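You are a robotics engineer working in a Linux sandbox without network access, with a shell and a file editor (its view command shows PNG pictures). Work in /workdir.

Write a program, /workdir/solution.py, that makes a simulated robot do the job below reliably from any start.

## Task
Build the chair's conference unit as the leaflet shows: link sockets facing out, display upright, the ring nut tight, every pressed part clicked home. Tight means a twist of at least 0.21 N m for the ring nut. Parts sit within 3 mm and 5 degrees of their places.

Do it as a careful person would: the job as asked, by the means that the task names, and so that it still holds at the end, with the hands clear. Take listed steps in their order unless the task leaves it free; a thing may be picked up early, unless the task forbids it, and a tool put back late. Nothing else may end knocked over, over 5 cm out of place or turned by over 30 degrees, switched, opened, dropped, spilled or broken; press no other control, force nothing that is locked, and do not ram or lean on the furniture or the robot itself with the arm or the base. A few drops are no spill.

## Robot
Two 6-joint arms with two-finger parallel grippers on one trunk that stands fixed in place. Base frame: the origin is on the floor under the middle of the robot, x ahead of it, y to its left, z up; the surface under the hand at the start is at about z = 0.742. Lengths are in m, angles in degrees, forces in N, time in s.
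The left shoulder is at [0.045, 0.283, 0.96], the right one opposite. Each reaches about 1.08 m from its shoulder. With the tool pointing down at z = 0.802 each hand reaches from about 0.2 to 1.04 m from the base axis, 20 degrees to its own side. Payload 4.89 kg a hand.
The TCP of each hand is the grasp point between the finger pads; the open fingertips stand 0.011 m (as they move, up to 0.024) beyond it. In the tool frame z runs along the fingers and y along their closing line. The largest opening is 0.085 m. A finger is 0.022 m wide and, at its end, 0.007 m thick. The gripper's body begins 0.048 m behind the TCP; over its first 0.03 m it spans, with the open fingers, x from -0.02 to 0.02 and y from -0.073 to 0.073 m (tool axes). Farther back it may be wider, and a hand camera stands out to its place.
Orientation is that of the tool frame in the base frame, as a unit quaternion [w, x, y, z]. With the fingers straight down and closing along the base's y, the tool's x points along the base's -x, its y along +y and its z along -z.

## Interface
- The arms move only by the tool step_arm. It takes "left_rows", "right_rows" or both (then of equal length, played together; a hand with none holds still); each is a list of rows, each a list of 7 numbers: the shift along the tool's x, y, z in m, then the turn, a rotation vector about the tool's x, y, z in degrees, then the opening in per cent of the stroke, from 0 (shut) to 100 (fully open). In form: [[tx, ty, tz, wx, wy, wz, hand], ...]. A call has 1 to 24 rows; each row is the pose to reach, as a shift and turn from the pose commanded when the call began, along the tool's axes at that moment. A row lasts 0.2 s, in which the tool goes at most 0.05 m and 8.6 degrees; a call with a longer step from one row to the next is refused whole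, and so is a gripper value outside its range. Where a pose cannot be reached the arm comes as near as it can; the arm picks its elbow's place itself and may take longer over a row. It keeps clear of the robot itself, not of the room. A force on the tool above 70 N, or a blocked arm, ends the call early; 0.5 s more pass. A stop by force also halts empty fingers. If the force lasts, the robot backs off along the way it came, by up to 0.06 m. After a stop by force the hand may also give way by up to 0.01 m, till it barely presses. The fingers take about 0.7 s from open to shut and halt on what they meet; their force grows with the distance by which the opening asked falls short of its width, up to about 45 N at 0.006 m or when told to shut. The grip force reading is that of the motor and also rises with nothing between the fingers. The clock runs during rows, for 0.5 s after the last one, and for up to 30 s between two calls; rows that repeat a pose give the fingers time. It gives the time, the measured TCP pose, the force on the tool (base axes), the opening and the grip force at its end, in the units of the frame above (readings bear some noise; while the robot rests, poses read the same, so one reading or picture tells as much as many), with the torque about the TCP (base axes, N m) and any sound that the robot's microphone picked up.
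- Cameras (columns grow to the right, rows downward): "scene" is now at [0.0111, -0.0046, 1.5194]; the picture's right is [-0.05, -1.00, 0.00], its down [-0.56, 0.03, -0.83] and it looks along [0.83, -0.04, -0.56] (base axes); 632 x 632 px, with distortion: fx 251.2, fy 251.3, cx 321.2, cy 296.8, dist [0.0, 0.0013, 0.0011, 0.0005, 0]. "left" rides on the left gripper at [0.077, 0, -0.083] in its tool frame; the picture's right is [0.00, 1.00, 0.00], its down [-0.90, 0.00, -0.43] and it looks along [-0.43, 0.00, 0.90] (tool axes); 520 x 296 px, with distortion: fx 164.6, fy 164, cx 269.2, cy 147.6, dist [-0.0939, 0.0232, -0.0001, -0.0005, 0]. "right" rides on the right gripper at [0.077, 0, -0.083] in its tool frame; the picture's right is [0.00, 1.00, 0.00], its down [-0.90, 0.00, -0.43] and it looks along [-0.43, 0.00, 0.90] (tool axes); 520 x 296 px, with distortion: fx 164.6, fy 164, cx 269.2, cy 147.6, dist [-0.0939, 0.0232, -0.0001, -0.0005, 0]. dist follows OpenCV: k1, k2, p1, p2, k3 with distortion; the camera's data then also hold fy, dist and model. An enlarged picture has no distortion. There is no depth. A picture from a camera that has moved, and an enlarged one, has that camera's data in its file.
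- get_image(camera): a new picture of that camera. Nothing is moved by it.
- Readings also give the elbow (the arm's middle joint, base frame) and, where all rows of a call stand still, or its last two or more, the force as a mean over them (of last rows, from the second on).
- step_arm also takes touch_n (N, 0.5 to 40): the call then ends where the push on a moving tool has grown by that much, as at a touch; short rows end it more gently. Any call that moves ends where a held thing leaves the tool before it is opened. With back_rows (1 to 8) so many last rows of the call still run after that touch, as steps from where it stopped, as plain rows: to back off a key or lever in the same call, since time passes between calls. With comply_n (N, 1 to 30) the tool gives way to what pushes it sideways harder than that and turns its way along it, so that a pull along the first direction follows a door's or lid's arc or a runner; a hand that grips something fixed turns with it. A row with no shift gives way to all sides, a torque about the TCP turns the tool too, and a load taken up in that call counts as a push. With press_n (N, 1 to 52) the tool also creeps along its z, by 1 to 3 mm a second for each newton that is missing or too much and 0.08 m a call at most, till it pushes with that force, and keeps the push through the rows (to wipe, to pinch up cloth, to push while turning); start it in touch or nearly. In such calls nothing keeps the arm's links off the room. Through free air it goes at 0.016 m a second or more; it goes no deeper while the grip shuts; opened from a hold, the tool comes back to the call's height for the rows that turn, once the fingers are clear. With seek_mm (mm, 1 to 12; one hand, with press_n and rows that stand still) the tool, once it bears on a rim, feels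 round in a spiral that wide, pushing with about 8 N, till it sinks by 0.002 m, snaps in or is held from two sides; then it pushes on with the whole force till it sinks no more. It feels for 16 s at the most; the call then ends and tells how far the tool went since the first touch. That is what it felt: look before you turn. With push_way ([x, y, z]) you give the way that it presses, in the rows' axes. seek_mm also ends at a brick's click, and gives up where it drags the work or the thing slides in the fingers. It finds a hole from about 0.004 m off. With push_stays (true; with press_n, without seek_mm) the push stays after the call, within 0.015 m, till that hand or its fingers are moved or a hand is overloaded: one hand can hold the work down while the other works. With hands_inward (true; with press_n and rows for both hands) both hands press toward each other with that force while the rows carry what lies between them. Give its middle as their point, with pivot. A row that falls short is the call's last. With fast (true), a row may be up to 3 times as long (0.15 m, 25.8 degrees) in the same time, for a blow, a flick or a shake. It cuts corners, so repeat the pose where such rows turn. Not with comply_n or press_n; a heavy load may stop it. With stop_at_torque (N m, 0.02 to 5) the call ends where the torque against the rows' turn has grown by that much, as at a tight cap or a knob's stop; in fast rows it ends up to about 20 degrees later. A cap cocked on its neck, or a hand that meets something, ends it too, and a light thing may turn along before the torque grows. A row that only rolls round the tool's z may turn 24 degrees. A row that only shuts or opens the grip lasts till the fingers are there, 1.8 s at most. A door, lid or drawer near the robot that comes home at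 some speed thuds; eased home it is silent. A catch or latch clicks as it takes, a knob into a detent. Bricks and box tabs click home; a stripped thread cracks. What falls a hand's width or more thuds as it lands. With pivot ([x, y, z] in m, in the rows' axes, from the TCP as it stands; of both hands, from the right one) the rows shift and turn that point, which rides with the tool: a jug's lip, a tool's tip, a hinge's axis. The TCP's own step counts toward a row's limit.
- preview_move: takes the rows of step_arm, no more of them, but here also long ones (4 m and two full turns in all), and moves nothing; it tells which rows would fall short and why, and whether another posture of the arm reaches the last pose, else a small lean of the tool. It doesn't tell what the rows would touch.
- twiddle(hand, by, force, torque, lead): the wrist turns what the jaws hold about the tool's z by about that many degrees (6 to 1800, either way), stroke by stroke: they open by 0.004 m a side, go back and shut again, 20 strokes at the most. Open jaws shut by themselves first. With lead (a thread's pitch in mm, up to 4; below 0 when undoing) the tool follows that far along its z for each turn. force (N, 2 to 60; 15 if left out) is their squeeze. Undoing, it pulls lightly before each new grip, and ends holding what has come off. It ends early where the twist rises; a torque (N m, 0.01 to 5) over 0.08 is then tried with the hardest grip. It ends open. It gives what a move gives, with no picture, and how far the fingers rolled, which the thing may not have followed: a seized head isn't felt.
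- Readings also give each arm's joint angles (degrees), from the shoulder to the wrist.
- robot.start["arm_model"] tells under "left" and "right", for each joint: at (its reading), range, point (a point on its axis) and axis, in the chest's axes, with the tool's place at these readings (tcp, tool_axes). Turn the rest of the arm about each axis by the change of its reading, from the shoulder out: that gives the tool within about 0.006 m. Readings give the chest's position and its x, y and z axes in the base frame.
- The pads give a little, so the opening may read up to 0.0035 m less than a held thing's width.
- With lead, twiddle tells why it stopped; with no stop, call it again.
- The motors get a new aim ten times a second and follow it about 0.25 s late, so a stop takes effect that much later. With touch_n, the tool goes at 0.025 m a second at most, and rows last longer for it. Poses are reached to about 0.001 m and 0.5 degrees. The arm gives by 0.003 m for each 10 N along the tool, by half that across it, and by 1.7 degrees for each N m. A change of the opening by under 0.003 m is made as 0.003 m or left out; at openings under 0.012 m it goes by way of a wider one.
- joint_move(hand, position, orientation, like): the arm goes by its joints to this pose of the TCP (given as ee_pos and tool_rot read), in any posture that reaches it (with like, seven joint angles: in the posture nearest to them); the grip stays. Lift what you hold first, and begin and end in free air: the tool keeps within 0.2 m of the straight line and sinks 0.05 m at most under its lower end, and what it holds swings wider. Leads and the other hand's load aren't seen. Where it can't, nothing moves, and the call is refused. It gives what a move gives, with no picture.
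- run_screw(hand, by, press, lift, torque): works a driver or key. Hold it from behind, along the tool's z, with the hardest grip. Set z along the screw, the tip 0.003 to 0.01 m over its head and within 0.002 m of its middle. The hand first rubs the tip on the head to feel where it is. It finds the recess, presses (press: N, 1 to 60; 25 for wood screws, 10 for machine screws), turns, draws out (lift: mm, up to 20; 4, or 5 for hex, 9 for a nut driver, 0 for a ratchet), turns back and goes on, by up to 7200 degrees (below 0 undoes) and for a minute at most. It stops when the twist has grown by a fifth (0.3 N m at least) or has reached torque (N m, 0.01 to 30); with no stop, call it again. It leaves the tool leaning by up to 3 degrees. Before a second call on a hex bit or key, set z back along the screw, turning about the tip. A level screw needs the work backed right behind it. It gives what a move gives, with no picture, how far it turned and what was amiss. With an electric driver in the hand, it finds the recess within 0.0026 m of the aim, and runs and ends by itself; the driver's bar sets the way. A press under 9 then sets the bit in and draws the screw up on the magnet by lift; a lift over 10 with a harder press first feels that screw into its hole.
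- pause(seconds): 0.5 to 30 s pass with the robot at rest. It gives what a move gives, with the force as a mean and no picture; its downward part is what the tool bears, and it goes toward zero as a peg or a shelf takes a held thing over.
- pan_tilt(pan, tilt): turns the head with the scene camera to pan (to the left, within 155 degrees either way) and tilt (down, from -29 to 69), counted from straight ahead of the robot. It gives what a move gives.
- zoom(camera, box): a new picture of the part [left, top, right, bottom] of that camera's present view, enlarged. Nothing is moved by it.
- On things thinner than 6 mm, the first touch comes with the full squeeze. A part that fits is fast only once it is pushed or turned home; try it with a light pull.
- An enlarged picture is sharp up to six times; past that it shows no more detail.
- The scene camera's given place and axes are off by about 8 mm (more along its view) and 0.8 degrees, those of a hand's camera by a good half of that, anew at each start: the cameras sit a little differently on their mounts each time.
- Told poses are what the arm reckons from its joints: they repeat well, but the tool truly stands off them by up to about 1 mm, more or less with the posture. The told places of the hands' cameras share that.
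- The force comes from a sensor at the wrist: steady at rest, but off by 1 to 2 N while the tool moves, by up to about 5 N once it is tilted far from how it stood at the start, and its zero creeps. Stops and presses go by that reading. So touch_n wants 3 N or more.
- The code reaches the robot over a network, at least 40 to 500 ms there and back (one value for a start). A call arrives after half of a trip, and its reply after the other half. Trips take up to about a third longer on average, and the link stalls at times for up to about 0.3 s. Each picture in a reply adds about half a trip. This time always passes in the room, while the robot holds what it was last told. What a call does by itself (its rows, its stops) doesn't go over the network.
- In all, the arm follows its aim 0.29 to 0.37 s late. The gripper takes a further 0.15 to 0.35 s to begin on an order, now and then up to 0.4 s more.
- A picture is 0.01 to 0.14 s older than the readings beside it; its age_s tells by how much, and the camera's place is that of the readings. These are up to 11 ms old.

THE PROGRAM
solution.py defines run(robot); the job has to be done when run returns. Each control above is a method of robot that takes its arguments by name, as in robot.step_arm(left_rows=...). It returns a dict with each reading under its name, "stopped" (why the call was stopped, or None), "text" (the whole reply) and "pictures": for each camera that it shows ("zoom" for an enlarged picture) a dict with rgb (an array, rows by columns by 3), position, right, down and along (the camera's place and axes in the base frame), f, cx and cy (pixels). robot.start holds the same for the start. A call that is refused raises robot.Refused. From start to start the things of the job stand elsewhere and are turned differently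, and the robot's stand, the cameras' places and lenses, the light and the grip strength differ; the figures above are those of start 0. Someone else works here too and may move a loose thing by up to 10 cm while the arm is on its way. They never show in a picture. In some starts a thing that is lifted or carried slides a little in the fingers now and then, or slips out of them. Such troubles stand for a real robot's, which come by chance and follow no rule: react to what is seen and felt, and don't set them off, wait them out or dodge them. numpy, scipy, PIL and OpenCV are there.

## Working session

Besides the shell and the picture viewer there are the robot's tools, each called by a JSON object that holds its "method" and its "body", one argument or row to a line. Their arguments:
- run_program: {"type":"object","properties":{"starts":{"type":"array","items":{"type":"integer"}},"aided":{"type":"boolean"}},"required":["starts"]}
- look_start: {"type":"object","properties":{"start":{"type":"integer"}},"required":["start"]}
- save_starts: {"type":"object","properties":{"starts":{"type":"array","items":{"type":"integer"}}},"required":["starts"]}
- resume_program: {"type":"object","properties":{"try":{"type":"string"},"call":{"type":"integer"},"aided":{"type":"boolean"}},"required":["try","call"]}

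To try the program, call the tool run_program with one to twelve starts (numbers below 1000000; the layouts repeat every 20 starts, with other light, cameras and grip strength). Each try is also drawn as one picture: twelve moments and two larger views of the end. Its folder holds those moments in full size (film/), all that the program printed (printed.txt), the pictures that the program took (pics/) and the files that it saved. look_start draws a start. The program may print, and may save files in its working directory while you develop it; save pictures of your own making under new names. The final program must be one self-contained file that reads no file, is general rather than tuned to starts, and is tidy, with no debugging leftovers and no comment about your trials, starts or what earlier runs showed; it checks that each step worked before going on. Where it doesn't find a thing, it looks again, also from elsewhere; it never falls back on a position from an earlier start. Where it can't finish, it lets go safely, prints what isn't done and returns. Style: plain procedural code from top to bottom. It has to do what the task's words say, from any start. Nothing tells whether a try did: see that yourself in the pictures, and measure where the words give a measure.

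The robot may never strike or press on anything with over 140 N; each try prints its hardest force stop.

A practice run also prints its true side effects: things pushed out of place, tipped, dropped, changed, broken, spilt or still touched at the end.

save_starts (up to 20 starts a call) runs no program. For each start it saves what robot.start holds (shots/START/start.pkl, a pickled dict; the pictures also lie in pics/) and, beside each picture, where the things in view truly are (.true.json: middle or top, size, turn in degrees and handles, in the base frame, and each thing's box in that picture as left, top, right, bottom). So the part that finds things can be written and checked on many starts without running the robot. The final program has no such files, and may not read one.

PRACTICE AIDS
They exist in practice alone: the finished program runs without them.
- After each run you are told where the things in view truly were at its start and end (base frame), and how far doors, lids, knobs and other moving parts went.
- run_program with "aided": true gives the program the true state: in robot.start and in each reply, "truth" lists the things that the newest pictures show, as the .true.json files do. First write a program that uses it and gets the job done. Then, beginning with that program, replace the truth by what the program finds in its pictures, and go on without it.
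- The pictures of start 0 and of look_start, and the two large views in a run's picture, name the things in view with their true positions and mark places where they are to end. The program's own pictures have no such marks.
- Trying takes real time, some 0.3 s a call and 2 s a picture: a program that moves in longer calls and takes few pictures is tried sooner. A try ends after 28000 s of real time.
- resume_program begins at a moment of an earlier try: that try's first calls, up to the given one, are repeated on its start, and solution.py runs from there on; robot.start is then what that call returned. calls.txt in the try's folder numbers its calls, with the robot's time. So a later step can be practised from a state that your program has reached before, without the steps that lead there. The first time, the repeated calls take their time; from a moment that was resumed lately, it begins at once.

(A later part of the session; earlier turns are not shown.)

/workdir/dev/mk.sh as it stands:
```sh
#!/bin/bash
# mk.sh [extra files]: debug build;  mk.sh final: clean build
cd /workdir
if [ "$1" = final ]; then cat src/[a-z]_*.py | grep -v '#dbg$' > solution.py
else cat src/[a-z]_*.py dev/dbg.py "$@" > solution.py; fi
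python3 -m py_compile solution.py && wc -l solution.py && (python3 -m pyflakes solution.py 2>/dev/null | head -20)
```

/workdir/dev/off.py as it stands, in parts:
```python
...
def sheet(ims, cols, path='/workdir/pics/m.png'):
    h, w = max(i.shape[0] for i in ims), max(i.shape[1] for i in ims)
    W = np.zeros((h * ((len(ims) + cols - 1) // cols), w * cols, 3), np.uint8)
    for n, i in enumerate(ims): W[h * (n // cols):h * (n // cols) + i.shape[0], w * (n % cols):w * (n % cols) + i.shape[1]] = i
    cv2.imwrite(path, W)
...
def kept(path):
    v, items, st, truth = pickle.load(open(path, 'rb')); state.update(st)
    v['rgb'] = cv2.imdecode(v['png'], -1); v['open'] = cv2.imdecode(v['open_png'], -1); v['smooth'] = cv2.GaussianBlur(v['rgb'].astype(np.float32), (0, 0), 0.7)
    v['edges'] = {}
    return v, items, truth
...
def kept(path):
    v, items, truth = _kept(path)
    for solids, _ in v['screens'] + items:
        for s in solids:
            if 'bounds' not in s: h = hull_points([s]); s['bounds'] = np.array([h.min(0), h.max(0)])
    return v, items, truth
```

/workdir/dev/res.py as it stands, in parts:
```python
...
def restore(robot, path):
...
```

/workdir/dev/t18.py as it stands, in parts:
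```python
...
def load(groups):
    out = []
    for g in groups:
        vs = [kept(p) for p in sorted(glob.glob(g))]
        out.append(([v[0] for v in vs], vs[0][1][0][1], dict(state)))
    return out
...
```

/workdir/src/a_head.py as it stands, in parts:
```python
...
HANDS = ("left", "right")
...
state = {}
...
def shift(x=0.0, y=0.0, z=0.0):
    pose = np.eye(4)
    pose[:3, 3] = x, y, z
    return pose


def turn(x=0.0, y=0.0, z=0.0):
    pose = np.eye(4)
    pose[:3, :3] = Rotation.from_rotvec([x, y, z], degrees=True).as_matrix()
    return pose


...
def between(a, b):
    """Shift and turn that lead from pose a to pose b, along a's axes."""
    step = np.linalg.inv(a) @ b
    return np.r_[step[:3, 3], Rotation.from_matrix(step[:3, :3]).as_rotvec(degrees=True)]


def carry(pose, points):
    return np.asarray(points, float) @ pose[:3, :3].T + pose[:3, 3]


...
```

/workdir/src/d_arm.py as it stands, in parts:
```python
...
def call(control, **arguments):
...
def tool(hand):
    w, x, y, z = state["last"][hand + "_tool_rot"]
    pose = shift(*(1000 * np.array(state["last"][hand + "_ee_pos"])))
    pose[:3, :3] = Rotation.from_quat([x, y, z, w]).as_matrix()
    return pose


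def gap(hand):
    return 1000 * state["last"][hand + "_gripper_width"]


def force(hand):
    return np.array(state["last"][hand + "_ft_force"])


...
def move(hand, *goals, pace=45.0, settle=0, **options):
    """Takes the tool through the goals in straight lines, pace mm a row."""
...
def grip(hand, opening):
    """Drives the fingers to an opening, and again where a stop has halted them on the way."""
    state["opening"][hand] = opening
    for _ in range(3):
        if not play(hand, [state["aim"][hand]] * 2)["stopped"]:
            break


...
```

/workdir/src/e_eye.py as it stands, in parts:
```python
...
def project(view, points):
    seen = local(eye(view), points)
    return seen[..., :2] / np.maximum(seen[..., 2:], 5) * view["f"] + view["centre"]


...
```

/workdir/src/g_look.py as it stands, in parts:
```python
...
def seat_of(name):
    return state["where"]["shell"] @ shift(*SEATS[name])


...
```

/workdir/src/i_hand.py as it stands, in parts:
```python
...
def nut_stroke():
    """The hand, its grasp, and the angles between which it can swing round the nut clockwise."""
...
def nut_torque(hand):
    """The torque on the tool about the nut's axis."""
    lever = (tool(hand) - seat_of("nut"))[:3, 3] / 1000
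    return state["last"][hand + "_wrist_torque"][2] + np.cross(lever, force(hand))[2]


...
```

```bash
cd /workdir && awk '/TAKE board/,/TAKE grille/' runs/027_start152/log.txt | cut -c1-200;  awk '/TAKE gooseneck/,/TAKE foam/' runs/027_start152/log.txt | cut -c1-200; awk '/TAKE foam/,0' runs/027_start132/log.txt | cut -c1-200; ls runs/027_start132 | tail -n +80 | tr '\n' ' '; cat dev/show.py
```

```text
 237  451.0 TAKE board left 2 10 10 1.07
 239  454.6 seen [ 0.13  0.92  0.   -0.    0.   -0.16] 0.90 T-
 242  461.9 shut 27.90 44.10 [-0.09  0.14 -0.27 -0.29  0.13  0.36]
 243  461.9 gripped [-0.46  0.09  0.15  0.26  0.24  0.14] 0.88 slide 0.44 0.26 T-
 246  467.1 in hand [-0.21  0.03  0.35 -0.02  0.16  0.12] 0.81 slide 0.30 0.02 T-
 247  467.1 unit [-0.22  0.48  0.1  -0.02 -0.    0.03] 0.73
 248  470.0 hover [ 0.29 -0.26  0.07 -0.17  0.03  0.16]
 249  471.9   push [-0.34 -0.26  9.39] [-0.1  0.2 -0.1] [0.34 0.26 0.11]
 250  473.1   push [-0.24 -0.26  5.29] [-0.2 -0.2 -0.2] [0.34 0.34 0.21]
 251  474.4   push [-0.34 -0.16  1.09] [-0.1 -0.1 -0.6] [0.52 0.32 0.41]
 252  475.8   push [ 0.56 -0.16 -0.01] [-2.3 -0.3  6.1] [-0.28  0.37 -2.49]
 253  477.0   push [ 0.36 -0.36 -0.01] [-0.3 -0.5  7.7] [-0.66  0.49 -5.25]
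 254  478.3   push [ 0.36 -0.36 -0.11] [-1.2  0.8 12.6] [-0.73  0.37 -7.27]
 254  478.3 peck 0 -0.11 
 258  483.7 unit [ 0.42 -0.2   0.11 -0.   -0.01 -0.11] 0.77
 259  483.7 SEATED board [-0.11  0.7   0.34 -0.27 -0.29 -0.13] 0.88 T-
 261  487.2 TAKE display left 3 15 15 1.13
 263  491.7 seen [ 0.95  0.39  0.    0.   -0.    0.06] 0.95 T-
 266  499.7 shut 76.00 43.40 [-0.01  0.09  0.26 -0.1  -0.24 -0.15]
 267  499.7 gripped [-0.02  0.22 -0.03  0.34  0.03 -0.07] 0.93 slide 0.09 0.34 T-
 270  506.1 in hand [-0.79 -0.37 -0.29 -0.04  0.02 -0.12] 0.94 slide 0.91 0.04 T-
 271  506.1 unit [-0.43  0.39 -0.43 -0.01 -0.    0.23] 0.78
 272  508.9 off aim [-0.73  0.15 -0.02  0.13 -0.07  0.09]
 273  510.6 hover [-0.73  0.15 -0.02  0.13 -0.07  0.09]
 274  512.5   push [-0.18 -0.15  9.91] [-0.1  0.   0.1] [ 0.18  0.15 -0.41]
 275  513.8   push [-0.08 -0.05  6.51] [ 0.4 -0.1  1.7] [ 0.14  0.09 -1.01]
 276  515.1   push [ 0.22 -0.25  5.31] [-0.1 -0.1  6.9] [-0.13  0.31 -3.81]
 277  516.4   push [ 0.22 -0.05  4.91] [-0.7 -1.9 10.1] [-0.16  0.08 -5.85]
 277  516.4 peck 0 4.91 
 277  516.4   push [ 0.22 -0.05  4.91] [-0.7 -1.9 10.1] [-0.16  0.08 -5.85]
 278  517.7   push [0.32 0.15 3.71] [ 0.2  0.7 14.8] [-0.43 -0.59 -8.65]
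 279  518.9   push [0.42 0.15 3.01] [-1.3  1.2 19.3] [ -0.48  -0.42 -11.95]
 280  520.2 ! heard: snap None
 280  520.2   push [ 0.32 -0.05  0.01] [-1.9  2.1 21.2] [ -0.71   0.08 -12.95]
 286  529.6 TAKE cover left 3 15 15 2.65
 288  533.5 seen [ 0.97  0.39  0.   -0.   -0.   -0.13] 0.95 T-
 291  540.9 shut 35.70 43.30 [ 0.44  0.14 -0.9  -0.21 -0.09  0.16]
 292  540.9 gripped [-0.75 -0.72  0.38 -0.18  0.01  1.77] 0.96 slide 0.67 0.19 T-
 295  546.4 in hand [-0.03  0.21 -0.31 -0.03 -0.2   0.88] 0.95 slide 0.15 0.02 T-
 296  546.4 unit [ 0.06 -0.87  0.34 -0.04  0.   -0.23] 0.63
 297  549.2 hover [ 0.24  0.11 -0.45 -0.06 -0.18  0.24]
 298  551.1   push [ 0.01 -0.08  9.67] [-0.2 -0.2 -0.5] [-0.01  0.08 -0.17]
 299  552.4   push [ 0.21 -0.08  5.67] [-0.5  0.  -0.5] [-0.21  0.11 -0.17]
 300  553.7   push [ 0.51 -0.08  1.27] [-0.1 -0.2 -0.9] [-0.58  0.13  0.23]
 301  555.0   push [ 0.31 -0.18 -1.73] [-0.3  0.2  0.9] [-0.53  0.25 -0.77]
 302  556.3   push [ 0.21 -0.08 -1.83] [1.  0.6 6.4] [-0.53  0.21 -4.67]
 303  557.6   push [ 0.41 -0.08 -2.03] [-1.6  0.8 10.1] [-0.48  0.36 -7.11]
 303  557.6 peck 0 -2.03 
 307  562.9 unit [ 0.14  0.34  0.28 -0.02 -0.    0.11] 0.74
 308  562.9 SEATED cover [-0.47 -0.3   0.12 -0.3  -0.09 -0.02] 0.95 T-
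 310  566.3 TAKE grille left 5 25 25 4.89
 563 1046.4 TAKE gooseneck right 0 50 40 10.80
 566 1058.2 seen [-0.45 -0.    0.69 -0.   -0.04 -0.  ] 0.90 T-
 569 1065.8 shut 20.40 44.30 [-0.78  0.3   0.15 -0.16 -0.01 -0.16]
 570 1065.8 gripped [-0.98 -0.13  0.51  0.14  0.08 -0.01] 0.89 slide 1.05 0.14 T-
 573 1073.2 in hand [-0.04  0.22  0.44  0.15 -0.   -0.  ] 0.86 slide 0.46 0.15 T-
 574 1073.2 unit [ 0.28 -1.12  0.44  0.01  0.06  0.36] 0.87
 575 1075.9 hover [-0.38 -0.12  0.25  0.02  0.   -0.16]
 576 1077.7   push [-0.04  0.19 14.35] [0.4 0.2 0.8] [ 0.04 -0.19  0.15]
 577 1079.0   push [-0.24  0.09 10.75] [0.2 0.3 0.5] [ 0.25 -0.14 -0.25]
 578 1080.3   push [0.16 0.09 5.85] [ 0.4 -0.1  1.1] [-0.08 -0.17  0.65]
 579 1081.6   push [-0.04  0.09  2.75] [0.4 0.3 0.4] [ 0.07 -0.2  -0.25]
 580 1082.8   push [0.26 0.29 1.15] [-0.2  0.3  4.8] [-0.22 -0.42 -2.65]
 581 1084.1   push [-0.24  0.19  0.95] [ 0.8  0.  10.2] [ 0.23 -0.25 -5.73]
 581 1084.1 peck 0 0.95 
 581 1084.1   push [-0.24  0.19  0.95] [ 0.8  0.  10.2] [ 0.23 -0.25 -5.73]
 582 1085.5   push [0.06 0.39 0.75] [-0.9 -0.5 15.8] [ 0.13 -0.45 -9.53]
 583 1086.8 ! heard: snap None
 583 1086.8   push [ 0.06 -0.21 -0.25] [ 0.5 -1.6 18.4] [ -0.1    0.03 -12.53]
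 589 1098.1 TAKE foam right 7 35 35 8.21
 770 1232.4 TAKE foam right 7 35 35 8.32
 773 1239.3 seen [-1.43 -2.51  0.   -0.    0.   -0.  ] 0.93 T-
 777 1246.5 shut 22.90 3.30 [-0.23 -0.1  -0.14  0.01 -0.17 -0.36]
 778 1246.5 gripped [ 0.14 -0.06 -0.03  0.03 -0.51  0.  ] 0.80 slide 0.07 0.03 T-
 781 1254.2 in hand [-0.13  0.19  0.43 -0.05 -0.32 -0.  ] 0.86 slide 0.53 0.05 T-
 782 1254.2 unit [-0.58  0.66 -0.25  0.05 -0.04 -0.05] 0.83
 783 1254.2 head [-1.5   0.69 -0.03  0.    0.   -0.  ] 0.65
 784 1256.4 off aim [-0.29  0.16  1.13  0.13 -0.01 -0.05]
 785 1257.9 hover [ 0.12  0.31 -0.14  0.13 -0.01 -0.05]
 786 1260.3   push [-0.5   0.28 31.65] [ 0.   0.1 -0.1] [ 0.5  -0.28 -0.15]
 787 1261.5   push [-0.3   0.18 27.75] [-0.1 -0.2  0.4] [ 0.45 -0.26 -0.25]
 788 1262.7   push [-0.4  -0.02 23.65] [-0.3  0.1  0.2] [ 0.65 -0.12 -0.15]
 789 1263.8   push [ 0.6   0.28 19.55] [-0.1  0.4  0.3] [-0.23 -0.41 -0.05]
 790 1265.0   push [-0.2   0.08 15.65] [0.  0.1 0.1] [ 0.39 -0.3  -0.15]
 791 1266.1   push [-0.1   0.18 11.05] [ 0.2 -0.3  0.2] [ 0.35 -0.42  0.45]
 792 1267.3   push [-0.2  -0.12  7.55] [ 0.  -0.1  0.2] [ 0.48 -0.18 -0.05]
 793 1268.4   push [-0.2  -0.12  3.25] [-0.4  0.   0.8] [ 0.54 -0.14  0.25]
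 794 1269.6 ! heard: snap None
 794 1269.6   push [-0.4  -0.12  1.95] [-0.2 -0.5  3.5] [ 0.8  -0.1  -2.45]
 794 1269.6 peck 0 1.95 
 794 1269.6   push [-0.4  -0.12  1.95] [-0.2 -0.5  3.5] [ 0.8  -0.1  -2.45]
v_0276_trouble.pkl v_0288_things.pkl v_0288_trace.pkl v_0296_ins0socket2.pkl v_0296_ins1socket2.pkl v_0296_ins2socket2.pkl v_0296_liesocket2.pkl v_0299_takesocket2.pkl v_0303_gripsocket2.pkl v_0306_handsocket2.pkl v_0307_unit.pkl v_0318_unit.pkl v_0319_seatedsocket2.pkl v_0322_before.pkl v_0324_takeboard.pkl v_0328_gripboard.pkl v_0331_handboard.pkl v_0332_unit.pkl v_0343_unit.pkl v_0344_seatedboard.pkl v_0346_before.pkl v_0348_takedisplay.pkl v_0352_gripdisplay.pkl v_0355_handdisplay.pkl v_0356_unit.pkl v_0372_before.pkl v_0374_takecover.pkl v_0378_gripcover.pkl v_0381_handcover.pkl v_0382_unit.pkl v_0395_unit.pkl v_0396_seatedcover.pkl v_0398_before.pkl v_0400_takegrille.pkl v_0404_gripgrille.pkl v_0407_handgrille.pkl v_0408_unit.pkl v_0424_before.pkl v_0426_takenut.pkl v_0430_gripnut.pkl v_0433_handnut.pkl v_0434_unit.pkl v_0444_unit.pkl v_0445_seatednut.pkl v_0447_unit.pkl v_0615_before.pkl v_0617_takeknob.pkl v_0621_gripknob.pkl v_0624_handknob.pkl v_0625_unit.pkl v_0637_before.pkl v_0640_takeredkey.pkl v_0644_gripredkey.pkl v_0647_handredkey.pkl v_0648_unit.pkl v_0658_before.pkl v_0660_takebluekey.pkl v_0664_gripbluekey.pkl v_0667_handbluekey.pkl v_0668_unit.pkl v_0678_before.pkl v_0683_takeorangekey.pkl v_0687_griporangekey.pkl v_0690_handorangekey.pkl v_0691_unit.pkl v_0701_before.pkl v_0703_takeyellowkey.pkl v_0707_gripyellowkey.pkl v_0710_handyellowkey.pkl v_0711_unit.pkl v_0721_before.pkl v_0723_takegreenkey.pkl v_0727_gripgreenkey.pkl v_0730_handgreenkey.pkl v_0731_unit.pkl v_0741_before.pkl v_0744_takegooseneck.pkl v_0748_gripgooseneck.pkl v_0751_handgooseneck.pkl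 v_0752_unit.pkl v_0770_before.pkl v_0773_takefoam.pkl v_0778_gripfoam.pkl v_0781_handfoam.pkl v_0782_unit.pkl v_0783_head.pkl # show.py cols files... : draws kept views with overlays into pics/m.png
exec(open('/workdir/dev/off.py').read())
ims = []
for path in sys.argv[2:]:
    view, items, truth = kept(path)
    view['open'][:] = 1 if 'things' in path else view['open']
    im = np.ascontiguousarray(draw(view, [carry(p, visible_edges(s, p, view)[0]) for s, p in items], 1 if 'things' in path or int(sys.argv[1]) > 2 else 1.5, view['camera'] != 'scene'))
    cv2.putText(im, path.split('runs/')[-1][:-4], (4, 14), 0, 0.5, (0, 255, 255), 1); ims.append(im)
sheet(ims, int(sys.argv[1]))
```

```bash
cd /workdir && export OMP_NUM_THREADS=1 && cat dev/off.py && cat > dev/nutview.py <<'EOF'
exec(open('/workdir/dev/off.py').read())
ims = []
for path in sys.argv[2:]:
    view, items, truth = kept(path)
    c = project(view, carry(seat_of("nut"), [[0, 0, 8]]))[0]
    r = np.linalg.norm(np.diff(project(view, carry(seat_of("nut"), [[-22, 0, 8], [22, 0, 8]])), axis=0)) / 2
    M = np.array([[200 / r, 0, 200 - c[0] * 200 / r], [0, 200 / r, 200 - c[1] * 200 / r]])
    im = cv2.warpAffine(view['rgb'], M, (400, 400), flags=cv2.INTER_CUBIC)
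    im = (255 * (im / 255.) ** 0.7).astype(np.uint8)
    cv2.putText(im, path.split('runs/')[-1][:-4], (4, 14), 0, 0.45, (0, 255, 255), 1); ims.append(im)
sheet(ims, int(sys.argv[1]))
EOF
A=runs/027_start132; B=runs/027_start152; ls $B | grep -E "unit|nut" | tr '\n' ' '; python3 dev/nutview.py 4 $A/v_0445_seatednut.pkl $A/v_0447_unit.pkl $A/v_0615_before.pkl $A/v_0782_unit.pkl $B/v_0355_seatednut.pkl $B/v_0357_unit.pkl $B/v_0436_before.pkl $B/v_06*_unit.pkl
```

```text
# offline helpers
import json, pickle, glob, sys
exec(''.join(open(n).read() for n in sorted(glob.glob('/workdir/src/[a-z]_*.py'))))
np.set_printoptions(precision=2, suppress=True, linewidth=200)
def loadview(path, camera):
    j = json.load(open(path.replace('.png', '.json')))
    j['rgb'] = cv2.imread(path)[:, :, ::-1].copy()
    return mkview(j, camera)
def mkview(j, camera): return view_of(camera, j)
def log(*a): pass
def draw(view, ptsets, k=2, flip=True):
    im = cv2.resize(view['rgb'], None, fx=k, fy=k, interpolation=cv2.INTER_CUBIC)
    for pts, col in zip(ptsets, ((0, 255, 0), (255, 0, 255), (255, 255, 0), (255, 0, 0)) * 9):
        for u, v in project(view, pts):
            if abs(u) < 5000 and abs(v) < 5000: cv2.circle(im, (int((u * k + (k - 1) / 2) * 16), int((v * k + (k - 1) / 2) * 16)), 16, col, -1, cv2.LINE_AA, 4)
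    return im[::-1, ::-1, ::-1] if flip else im[:, :, ::-1]
def sheet(ims, cols, path='/workdir/pics/m.png'):
    h, w = max(i.shape[0] for i in ims), max(i.shape[1] for i in ims)
    W = np.zeros((h * ((len(ims) + cols - 1) // cols), w * cols, 3), np.uint8)
    for n, i in enumerate(ims): W[h * (n // cols):h * (n // cols) + i.shape[0], w * (n % cols):w * (n % cols) + i.shape[1]] = i
    cv2.imwrite(path, W)
def survey():
    P = pickle.load(open('/workdir/runs/005_start0/pics.pkl', 'rb'))
    state.update(pickle.load(open('/workdir/runs/006_start0/state_222.pkl', 'rb')))
    return P
def levels_fit(solids, pose, views, slack, reach=(4, 3, 2, 2), give=0.7):
    """per level dz and dr"""
    import copy
    solids = copy.deepcopy(solids)
    pieces = [(p, i) for s in solids for p in (s, *s['holes']) for i in range(len(p['z']))]
    total = np.zeros(6 + 3 * len(pieces) + 3 * len(views))
    for rc in reach:
        R, D, C = [], [], []
        for vi, v in enumerate(views):
            pts, tan = visible_edges(solids, pose, v)
            if len(pts) < 5: continue
            pix, nrm, bp, bc = linearise(v, pose, pts, tan)
            d, c = nearest_edges(v, pix, nrm, rc)
            row = np.einsum('ni,nij->nj', nrm, bp)
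            ex = np.zeros((len(pts), 3 * len(pieces)))
            for k, (p, i) in enumerate(pieces):
                o = outside(p, pts)
                on = (np.abs(o) < 0.05) & (pts[:, 2] >= p['z'][0] - .01) & (pts[:, 2] <= p['z'][-1] + .01)
                w = np.interp(pts[:, 2], p['z'], np.eye(len(p['z']))[i]) * on
                n = np.c_[(outside(p, pts + [.01, 0, 0]) - o) / .01, (outside(p, pts + [0, .01, 0]) - o) / .01]
                sh = p['shapes'][i]; rnd = max(sh[2], sh[3]) < 2 * sh[4] + .01
                ex[:, 3 * k] = w * row[:, 2]
                if rnd: ex[:, 3 * k + 1] = w * (n * row[:, :2]).sum(1) / 2
                else:
                    ex[:, 3 * k + 1] = w * np.sign(pts[:, 0] - sh[0]) * row[:, 0] / 2; ex[:, 3 * k + 2] = w * np.sign(pts[:, 1] - sh[1]) * row[:, 1] / 2
            ev = np.zeros((len(pts), 3 * len(views))); ev[:, 3 * vi:3 * vi + 3] = np.einsum('ni,nij->nj', nrm, bc)[:, :3]
            R.append(np.c_[row, ex, ev]); D.append(d); C.append(c)
        R, D, C = np.vstack(R), np.concatenate(D), np.concatenate(C)
        ch = robust_step(R, D, C, rc, total, np.r_[np.maximum(slack, 1e-4), np.full(3 * len(pieces), give), np.full(3 * len(views), 1.5)])
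        for vi, v in enumerate(views): v['told'] = v['told'] @ shift(*ch[6 + 3 * len(pieces) + 3 * vi:][:3])
        total += ch; pose = pose @ twist(ch[:6])
        for k, (p, i) in enumerate(pieces):
            sh = p['shapes'][i]; rnd = max(sh[2], sh[3]) < 2 * sh[4] + .01
            dz, a, b = ch[6 + 3 * k:9 + 3 * k]; p['z'][i] += dz
            sh += [0, 0, a, a, a / 2] if rnd else [0, 0, a, b, 0]
    last = None
    for k, (p, i) in enumerate(pieces):
        if p is not last: print('\n   ', p['shapes'][0, :2], end=' ')
        last = p
        print('(%.1f: %.1f %.1f n%d)' % (p['z'][i], *p['shapes'][i, 2:4], ((np.abs(R[:, 7 + 3 * k]) + np.abs(R[:, 8 + 3 * k]) > 0) & (np.abs(D) < 1.2)).sum()), end=' ')
    print('\n    share', np.mean((np.abs(D) < 1.2) & (C > 0)), pose[:3, 3], yaw_of(pose))
    return solids, pose
def show(solids, pose, views, k=1.2, gamma=0.7):
    return [draw(dict(v, rgb=(255 * (v['rgb'] / 255.) ** gamma).astype(np.uint8)), [carry(pose, visible_edges(solids, pose, v)[0])], k, v['camera'] != 'scene') for v in views]

def overlay(*a): pass
def kept(path):
    v, items, st, truth = pickle.load(open(path, 'rb')); state.update(st)
    v['rgb'] = cv2.imdecode(v['png'], -1); v['open'] = cv2.imdecode(v['open_png'], -1); v['smooth'] = cv2.GaussianBlur(v['rgb'].astype(np.float32), (0, 0), 0.7)
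    v['edges'] = {}
    return v, items, truth
_kept = kept
def kept(path):
    v, items, truth = _kept(path)
    for solids, _ in v['screens'] + items:
        for s in solids:
            if 'bounds' not in s: h = hull_points([s]); s['bounds'] = np.array([h.min(0), h.max(0)])
    return v, items, truth
v_0091_unit.pkl v_0103_unit.pkl v_0117_unit.pkl v_0127_unit.pkl v_0169_unit.pkl v_0180_unit.pkl v_0222_unit.pkl v_0233_unit.pkl v_0247_unit.pkl v_0258_unit.pkl v_0271_unit.pkl v_0296_unit.pkl v_0307_unit.pkl v_0320_unit.pkl v_0335_takenut.pkl v_0339_gripnut.pkl v_0342_handnut.pkl v_0343_unit.pkl v_0354_unit.pkl v_0355_seatednut.pkl v_0357_unit.pkl v_0446_unit.pkl v_0468_unit.pkl v_0489_unit.pkl v_0512_unit.pkl v_0533_unit.pkl v_0553_unit.pkl v_0574_unit.pkl v_0602_unit.pkl 
```

View /workdir/pics/m.png

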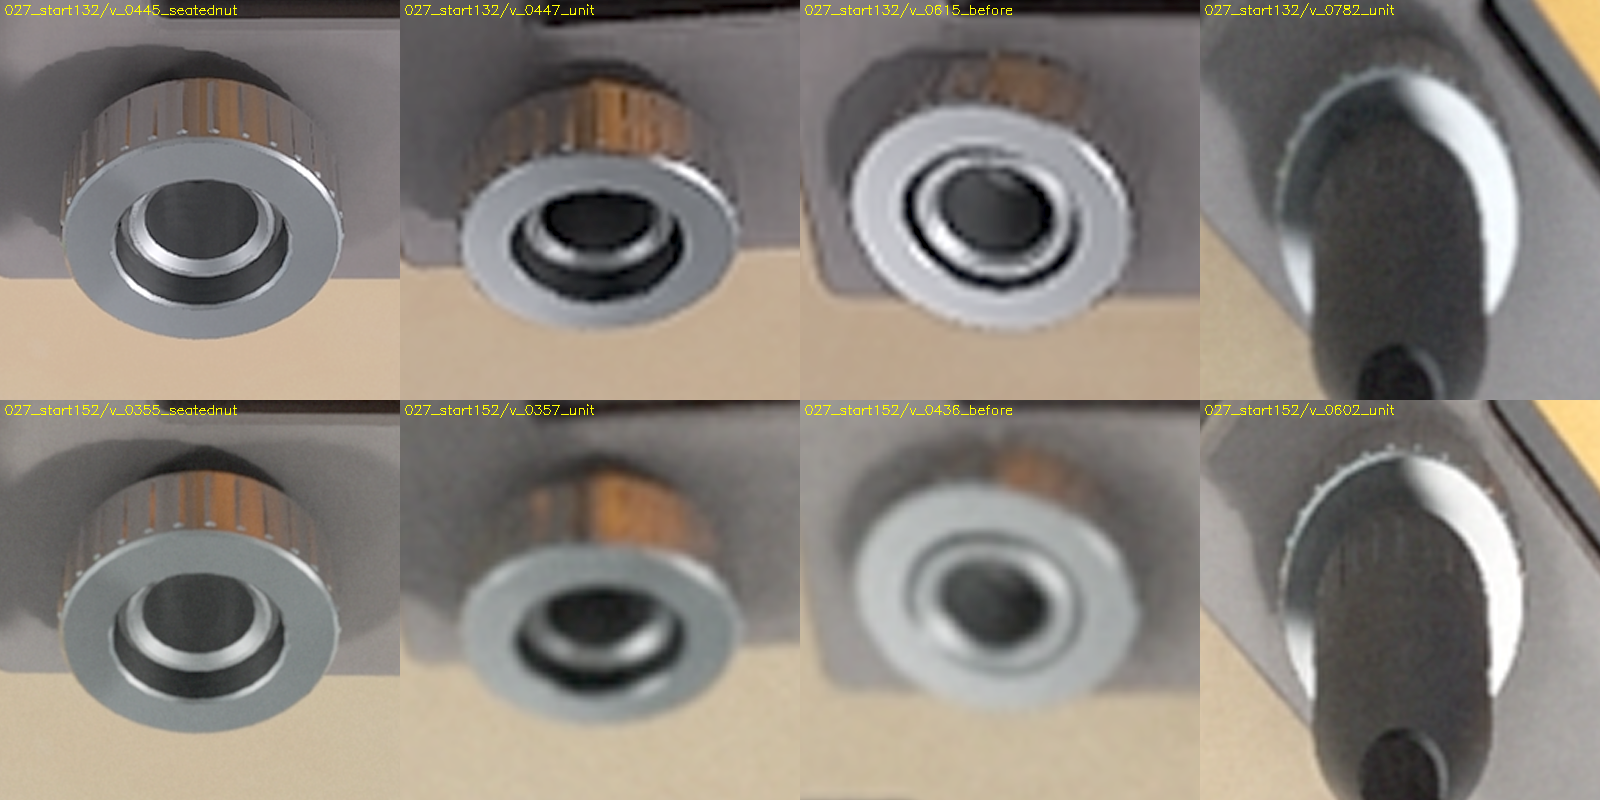

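```bash
cd /workdir && sed -n 446,456p runs/027_start132/calls.txt | cut -c1-400; cat dev/res.py; cat dev/r2.py | head -40; cat src/g_look.py
```

```text
446 723.1 s step_arm
447 723.2 s zoom
448 725.9 s step_arm
449 728.0 s step_arm
450 729.8 s step_arm
451 731.7 s step_arm
452 732.7 s step_arm
453 734.2 s step_arm
454 736.6 s step_arm
455 738.4 s step_arm
456 739.7 s step_arm


# ---------------------------------------------------------------- resume (debug only)
def restore(robot, path):
    state.update(pickle.load(open(path, "rb")))
    lens = pickle.load(open(os.path.dirname(path) + "/lens.pkl", "rb")) if os.path.exists(os.path.dirname(path) + "/lens.pkl") else None
    state.update(robot=robot, last=dict(robot.start))
    if lens is None:
        lens = {c: robot.get_image(camera=c)["pictures"][c] for c in ("left", "right", "scene")}
    state["lens"] = lens
    call("pause", seconds=0.5)


def topple(name, axis, angle):
    pose = state["where"][name]
    goal = grounded(name, turn(*(angle * unit_vector(axis * [1, 1, 0]))) @ pose)
    grasps = odd_grasps(name, pose, goal)
    ends = holds(name, grasps, free_spots(name, goal))
    way = best_way(grasps, holds(name, grasps, alike(name, pose)), ends)
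    if not way: raise Trouble("no way to topple")
    take_up(name, way); lay_down(way["end"]); seek(name)

def run(robot):
    start = robot.start
    state.update(robot=robot, last=dict(start), lens=start["pictures"], table=742.0, heights={}, where={}, built=[], tried=[], doubted=set(),
                 hand="left", load=None, clicked=False, opening=dict.fromkeys(HANDS, STROKE),
                 mount={camera: np.eye(4) for camera in (*HANDS, "scene")},
                 shoulder={hand: 1000 * np.add(start["chest position"], start["arm_model"][hand]["point"][0]) for hand in HANDS})
    state["aim"] = {hand: tool(hand) for hand in HANDS}
    y = [t for t in start["truth"] if t["name"] == "unit shell"][0]["centre"][1]
    jobs = {0.028: [("driver", 0, 2), ("knob", 0, 2), ("ballast", 0, 1)], 0.076: [("socket 1", 0, 2), ("red key", 0, 2), ("nut", 0, 1)],
            0.138: [("display", 0, 2), ("yellow key", 0, 2), ("socket 2", 1, 1)], 0.095: [("grille", 0, 2), ("foam", 0, 2), ("blue key", 0, 2)]}
    jobs = jobs[min(jobs, key=lambda k: abs(k - y))]
    call("pan_tilt", pan=5, tilt=41)
    persist(get_bearings)
    for name, k, times in jobs:
        try:
            for _ in range(times):
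                log("=== topple", name)
                pose = state["where"][name]
                topple(name, np.cross(UP, pose[:3, 2]) if 20 < lean_of(pose) < 160 else pose[:3, k], 86 if name in ("display", "grille", "nut") and lean_of(pose) < 20 else 76)
        except Trouble as t:
            log("TROUBLE", t); photo(); free_hand()
        try:
            log("=== right", name)
            look_again(); seek(name)
            for _ in range(4):
                if not fallen(name, state["where"][name]): break
                way, _ = next_way(name); take_up(name, way); lay_down(way["end"]); seek(name)
        except Trouble as t:
            log("TROUBLE", t); photo(); free_hand()
# ---------------------------------------------------------------- looking at the work

def unit_solids():
    """The shell with the parts that are built in."""
    return SHAPES["shell"] + [solid for name in state["built"] for solid in moved(SHAPES[kind(name)], *SEATS[name])]


def scenery(but):
    """The solids and the pose of the unit and of each loose thing but one."""
    return [(unit_solids() if name == "shell" else SHAPES[kind(name)], pose) for name, pose in state["where"].items() if name != but]


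def hide_known(view, but):
    for solids, pose in scenery(but):
        for solid in solids:
            hide(view, carry(pose, hull_points([solid])))


def overview():
    """With both arms parked, a wide and sharp picture of the table, joined from eight enlargements."""
    for hand in HANDS:
        park(hand)
    lens = state["lens"]["scene"]
    scale = min(lens["f"], lens["cx"] / 0.912, (lens["rgb"].shape[1] - lens["cx"]) / 0.912)
    half = 0.235 * scale
    tiles = [enlarged("scene", [u - half, v - half, u + half, v + half]) for v in lens["cy"] + scale * np.array([0, 0.25])
             for u in lens["cx"] + scale * np.array([-0.675, -0.225, 0.225, 0.675])]
    first, last = tiles[0], tiles[-1]
    size = [first["cx"], first["cy"]] + np.subtract(last["rgb"].shape[1::-1], [last["cx"], last["cy"]]) * first["f"] / last["f"]
    joined = np.zeros((int(size[1]), int(size[0]), 3), np.uint8)
    for tile in reversed(tiles):
        k = first["f"] / tile["f"]
        placing = np.array([[k, 0, first["cx"] - k * tile["cx"]], [0, k, first["cy"] - k * tile["cy"]]])
        cv2.warpAffine(tile["rgb"], placing, joined.shape[1::-1], joined, cv2.INTER_CUBIC, cv2.BORDER_TRANSPARENT)
    return view_of("scene", dict(first, rgb=joined))


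def viewpoint(hand, target, heading, pitch, distance):
    """A tool pose from which the camera sees the target clear of the fingers; it leans farther where the reach needs that."""
    for lean in np.arange(pitch, 46, 3):
        pose = pointing(heading, lean)
        pose[:3, 3] = target - carry(pose @ CAMERA, [0, -0.2 * distance, distance])
        if posture(hand, pose)[0] < ARM_SPAN + 15:
            break
    return drawn_in(hand, pose)


def sighting(view, pose):
    """The shell's edge points and where a picture shows them."""
    points, _ = visible_edges(SHAPES["shell"], pose, view)
    return view, points, project(view, carry(pose, points))


def solve_mount(camera, sightings, slack):
    """Finds how a camera sits on its mount, and the shell's pose, from sightings that must agree; gives the misfit in pixels."""
    shell = state["where"]["shell"]

    def misfit(x):
        state["mount"][camera] = twist(x[:6] * slack[:6])
        state["where"]["shell"] = shell @ shift(*(x[6:9] * slack[6:9])) @ turn(z=x[9] * slack[9])
        return np.concatenate([(project(view, carry(state["where"]["shell"], points)) - pixels).ravel() * 3 / np.sqrt(len(points))
                               for view, points, pixels in sightings] + [x])

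    return np.sqrt((misfit(least_squares(misfit, np.zeros(10)).x)[:-10] ** 2).sum() / 9 / len(sightings))


def trace_unit(view, slack):
    """Seeks the unit all round its last known pose."""
    solids = unit_solids()
    pose = sweep(solids, state["where"]["shell"], [view], (130, 130, 0), 3.5, np.arange(-45, 46, 3))
    pose, share = fit(solids, pose, [view], slack, (6, 4, 3, 2, 2))
    log("trace", view["camera"], between(state["where"]["shell"], pose), share); overlay(view, [(solids, pose)], "trace")  #dbg
    if share < 0.45:
        raise Trouble("the unit was not found")
    return pose


def find_shell():
    """The shell's rough pose, as the head sees it, or else a hand from high over the mat."""
    view = overview()
    shell = find(view, "shell", busy_spots(view))
    for hand in HANDS:
        if shell is None:
            place = np.r_[state["shoulder"][hand][:2] * [1, 0.6] + [800, 0], state["table"]]
            use(hand)
            travel(hand, viewpoint(hand, place, 0, 0, 400))
            view = snap(hand, place[None], 400)
            shell = find(view, "shell", busy_spots(view))
    if shell is None:
        raise Trouble("the shell was not found")
    return shell


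def calibrate(hand):
    """Looks at the shell from five sides to find the hand camera's true place, the table's height and the shell's pose."""
    use(hand)
    solids, shell = SHAPES["shell"], state["where"]["shell"]
    ahead, sightings = azimuth_to(hand, shell[:3, 3]), []
    travel(hand, viewpoint(hand, shell[:3, 3], ahead, 0, 280))
    shell = state["where"]["shell"] = trace_unit(snap(hand, carry(shell, hull_points(solids)), 80), [10, 10, 10, 0, 0, 3])
    for heading, pitch, distance in ((0, 0, 280), (80, 0, 180), (0, 28, 180), (-80, 0, 180), (0, -12, 190)):
        travel(hand, viewpoint(hand, shell[:3, 3], ahead + heading, pitch, distance))
        view = snap(hand, carry(shell, hull_points(solids)), 12)
        pose = sweep(solids, shell, [view], (24, 24, 12), 3, (-2, 0, 2))
        pose, share = fit(solids, pose, [view], [8, 8, 8, 2, 2, 3], (4, 3, 2, 2, 2))
        log("cal", between(shell, pose), share, len(sighting(view, pose)[1])); overlay(view, [(solids, pose)], "cal")  #dbg
        if share > 0.6:
            sightings.append(sighting(view, pose))
    if len(sightings) < 4 or solve_mount(hand, sightings, [6, 6, 10, 0.6, 0.6, 0.6, 50, 50, 30, 20]) > 1.2:
        raise Trouble("the views of the shell do not agree")
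    log("CAL", hand, between(np.eye(4), state["mount"][hand]), state["where"]["shell"][:3, 3], yaw_of(state["where"]["shell"]))  #dbg
    state["table"] = state["heights"][hand] = state["heights"]["scene"] = state["where"]["shell"][2, 3]
    return state["where"]["shell"]


def get_bearings():
    """Finds the shell, calibrates the three cameras on it, and finds the other things."""
    state["mount"] = {camera: np.eye(4) for camera in (*HANDS, "scene")}
    state["where"] = {"shell": find_shell()}
    before = calibrate("left")
    view = overview()
    from_head = sighting(view, trace_unit(view, [20, 20, 20, 0, 0, 3]))
    if np.abs(between(before, calibrate("right"))).max() > 5:
        raise Trouble("the shell has been moved")
    solve_mount("scene", [from_head], [6, 6, 10, 0.6, 0.6, 0.6, 0.1, 0.1, 0.1, 0.02])
    note_things(view)


def note_things(view):
    """Notes where a picture shows the leaflet and the parts that are not built in yet."""
    state["where"] = {"shell": state["where"]["shell"]}
    hide_known(view, None)
    view["new"] = unlike_mat(view) & changed(view, state.setdefault("first sight", view["smooth"]))
    state["where"].update(find_all(view, ["leaflet"] + [name for name in reversed(SEATS) if name not in state["built"]]))
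    state["overview"] = dict(view, edges={})
    log_things(view)  #dbg


def look_again():
    """Finds the unit and the loose things anew, since any of them may have been moved. A fallen part may hide the unit."""
    view = overview()
    state["table"] = state["where"]["shell"][2, 3] = state["heights"]["scene"]
    with suppress(Trouble):
        state["where"]["shell"] = trace_unit(view, [4, 4, 0, 0, 0, 3])
    note_things(view)


def measure_unit(hand, screens=()):
    """Measures the unit's pose from where the hand is."""
    solids, before = unit_solids(), state["where"]["shell"]
    view = snap(hand, carry(before, hull_points(SHAPES["shell"])), 0)
    view["screens"] += screens
    shell, share = fit(solids, before, [view], [2, 2, 1, 0.1, 0.1, 1])
    if share < 0.5:
        other = fit(solids, sweep(solids, before, [view], (16, 16, 0), 1.5, np.arange(-9, 10, 1.5)), [view], [2, 2, 1, 0.1, 0.1, 1])
        shell, share = other if other[1] > share + 0.1 else (shell, share)
    log("unit", between(before, shell), share); overlay(view, [(solids, shell)], "unit")  #dbg
    if share < 0.33:
        raise Trouble("the unit is not where it was seen")
    state["where"]["shell"] = shell


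def seat_of(name):
    return state["where"]["shell"] @ shift(*SEATS[name])


def near_seat(name, pose):
    """Whether a part stands straight in its seat at that pose, but for what pressing or screwing has yet to do."""
    highest = DEPTHS[name][1] + 3 if name in PRESSED else 8.5 if name == "nut" else 2.8
    limits = [2.5, 2.5, highest, 4, 4, 8 if name in ANY_WAY else 4]
    return any((np.abs(between(seat, pose)) < limits).all() for seat in alike(name, seat_of(name)))


def sits_right(hand, name):
    """Whether the hand sees a part in its seat."""
    solids, seat = SHAPES[name][:2] if name == "gooseneck" else SHAPES[kind(name)], seat_of(name)
    view = snap(hand, carry(seat, hull_points(solids)), 10)
    view["screens"].append((unit_solids(), state["where"]["shell"]))
    pose = sweep(solids, seat @ shift(z=3), [view], (0.5, 0.5, 5), 0.5)
    pose, share = fit(solids, pose, [view], [0.5, 0.5, 3, 2, 2, 0 if name in ANY_WAY else 2])
    log("SEATED", name, between(seat, pose), share, true_seat(name)); overlay(view, [(solids, pose)], "seated" + name)  #dbg
    return share > 0.35 and near_seat(name, pose)
```

```bash
cd /workdir && cat > dev/r3.py <<'EOF'

def run(robot):
    R = "/workdir/runs/027_start132/"
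    restore(robot, R + "state_0422.pkl")
    v, items, st, _ = pickle.load(open(R + "v_0447_unit.pkl", "rb")); state.update(st); state["where"]["shell"] = items[0][1]
    state["aim"] = {h: tool(h) for h in HANDS}
    hand, grasp, first, last = nut_stroke()
    state["opening"][hand] = 40
    def swung(spins, height):
        return [seat_of("nut") @ turn(z=spin) @ shift(z=height) @ grasp for spin in spins]
    def note(tag):
        print(tag, "F", force(hand), "T", np.array(state["last"][hand + "_wrist_torque"]), "nut %.2f" % nut_torque(hand), "off", between(state["aim"][hand], tool(hand)), "gap %.1f" % gap(hand))
    move(hand, *swung(np.linspace((first + last) / 2, first, 9), 25))
    move(hand, *swung([first], 0), pace=5, settle=2, touch_n=10)
    for opening in (40, 27):
        move(hand, *swung(np.linspace(last, first, 13) if opening == 27 else [first], 0), settle=3)
        grip(hand, opening)
        for spin in np.arange(first, last - 1, -15):
            move(hand, *swung([min(first, spin + 7.5), spin], 0), settle=3); note("%d %d" % (opening, spin))
    grip(hand, 40); call("pause", seconds=1); note("open")
    print(state["last"][hand + "_joint angles"])
    call("zoom", camera=hand, box=[110, 20, 430, 202])
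EOF
bash dev/mk.sh dev/res.py dev/r3.py
```

```text
1918 solution.py
```

{"method": "resume_program", "body": {
  "try": "027_start132",
  "call": 447
}}

```text
start 132: the program ran to its end; ended at 767 s after 27 calls; force stops 0; side effects: none; picture: runs/028_start132/film.png
truly, at the start (base frame, m): unit shell middle [0.905, 0.116, 0.768], turned -107.0 degrees; steel ballast middle [0.982, -0.088, 0.753], turned -126.0 degrees; main board middle [0.742, 0.257, 0.751], turned -88.0 degrees; link socket block middle [1.003, -0.158, 0.752], turned -94.0 degrees; link socket block middle [0.94, -0.229, 0.752], turned -116.0 degrees; loudspeaker driver middle [0.927, -0.288, 0.757], turned -113.0 degrees; top cover middle [0.961, 0.393, 0.753], turned -84.0 degrees; display module middle [0.758, 0.452, 0.749], turned -73.0 degrees; ring nut middle [0.917, -0.055, 0.747], turned -102.0 degrees; speaker grille middle [0.875, -0.157, 0.749], turned -89.0 degrees; green vote key middle [0.857, -0.091, 0.748], turned -106.0 degrees; yellow vote key middle [0.768, -0.098, 0.748], turned -105.0 degrees; orange vote key middle [0.842, -0.056, 0.748], turned -97.0 degrees; blue priority key middle [0.798, -0.273, 0.748], turned -83.0 degrees; red talk key middle [0.751, -0.285, 0.748], turned -84.0 degrees; volume knob middle [0.823, -0.229, 0.75], turned -78.0 degrees
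truly, at the end (base frame, m): unit shell middle [0.905, 0.117, 0.768], turned -106.0 degrees; main board middle [0.893, 0.079, 0.764], turned -106.0 degrees; top cover middle [0.921, 0.113, 0.782], turned -106.0 degrees; display module middle [0.913, 0.073, 0.774], turned -107.0 degrees; ring nut middle [0.943, 0.029, 0.793], turned 173.0 degrees; speaker grille middle [0.952, 0.164, 0.787], turned -75.0 degrees; green vote key middle [0.857, -0.091, 0.748], turned -106.0 degrees; yellow vote key middle [0.768, -0.098, 0.748], turned -105.0 degrees; orange vote key middle [0.842, -0.056, 0.748], turned -97.0 degrees; blue priority key middle [0.798, -0.273, 0.748], turned -83.0 degrees; red talk key middle [0.751, -0.285, 0.748], turned -84.0 degrees; volume knob middle [0.823, -0.229, 0.75], turned -78.0 degrees; short gooseneck middle [0.71, 0.06, 0.751], turned 105.0 degrees; foam windshield middle [0.861, -0.342, 0.763], turned -82.0 degrees; leaflet middle [1.213, 0.094, 0.875], turned -78.0 degrees
40 40 F [-0.7  0.5  1.1] T [-0.05 -0.04 -0.06] nut -0.06 off [-0.11 -0.13  0.06  0.16  0.08  0.12] gap 40.0
40 25 F [-1.1  0.2  1.5] T [-0.01 -0.05 -0.04] nut -0.04 off [-0.23 -0.35  0.01  0.04 -0.09  0.1 ] gap 40.0
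40 10 F [-0.4 -1.3  1.4] T [0.21 0.02 0.07] nut 0.08 off [ 0.   -0.1   0.24  0.28 -0.12 -0.02] gap 40.0
40 -5 F [-0.4 -1.4  1.7] T [0.24 0.02 0.07] nut 0.08 off [-0.88 -0.03  0.32  0.21 -0.11 -0.09] gap 40.0
40 -20 F [-1.  -1.9  1.3] T [ 0.33 -0.06  0.12] nut 0.13 off [-0.01  0.28  0.04  0.07  0.    0.1 ] gap 40.0
40 -35 F [-0.6 -2.1  1.2] T [ 0.35 -0.01  0.12] nut 0.13 off [ 0.08  0.27 -0.55 -0.03 -0.31  0.1 ] gap 40.0
40 -50 F [-1.1 -2.7  1.2] T [ 0.44 -0.11  0.12] nut 0.13 off [-0.26  0.16 -0.07 -0.14 -0.24  0.24] gap 40.0
27 40 F [-0.1  1.   1.6] T [-0.13  0.06 -0.1 ] nut -0.10 off [-0.31  0.01  0.04  0.32 -0.11  0.09] gap 29.5
27 25 F [-0.1 -0.5  1.7] T [ 0.11 -0.02  0.05] nut 0.05 off [-0.65  0.09  0.21  0.41 -0.32  0.13] gap 29.5
27 10 F [ 0.1 -1.7  1.3] T [0.26 0.12 0.09] nut 0.10 off [-0.59 -0.14  0.18  0.24 -0.01 -0.25] gap 29.5
27 -5 F [ 0.  -2.5  1.5] T [0.32 0.07 0.13] nut 0.14 off [-0.63 -0.04  0.1   0.35 -0.12 -0.01] gap 29.5
27 -20 F [-1.  -3.3  2.1] T [ 0.39 -0.03  0.17] nut 0.19 off [-0.31 -0.07  0.29  0.46 -0.24  0.02] gap 29.5
27 -35 F [-0.9 -5.4  1.2] T [ 0.41 -0.16  0.14] nut 0.16 off [-0.59 -0.13  0.31  0.28 -0.46  0.04] gap 29.1
27 -50 F [-1.5 -6.1  1.2] T [ 0.4  -0.17  0.16] nut 0.18 off [-0.75  0.1   0.38 -0.01 -0.37 -0.05] gap 29.1
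open F [-0.9 -1.8  0.8] T [ 0.29 -0.11  0.09] nut 0.10 off [-0.52  0.66  0.16 -0.01 -0.37 -0.05] gap 40.3
[10.5, 71.0, 0.0, 32.9, 118.5, 69.5, -53.1]
```

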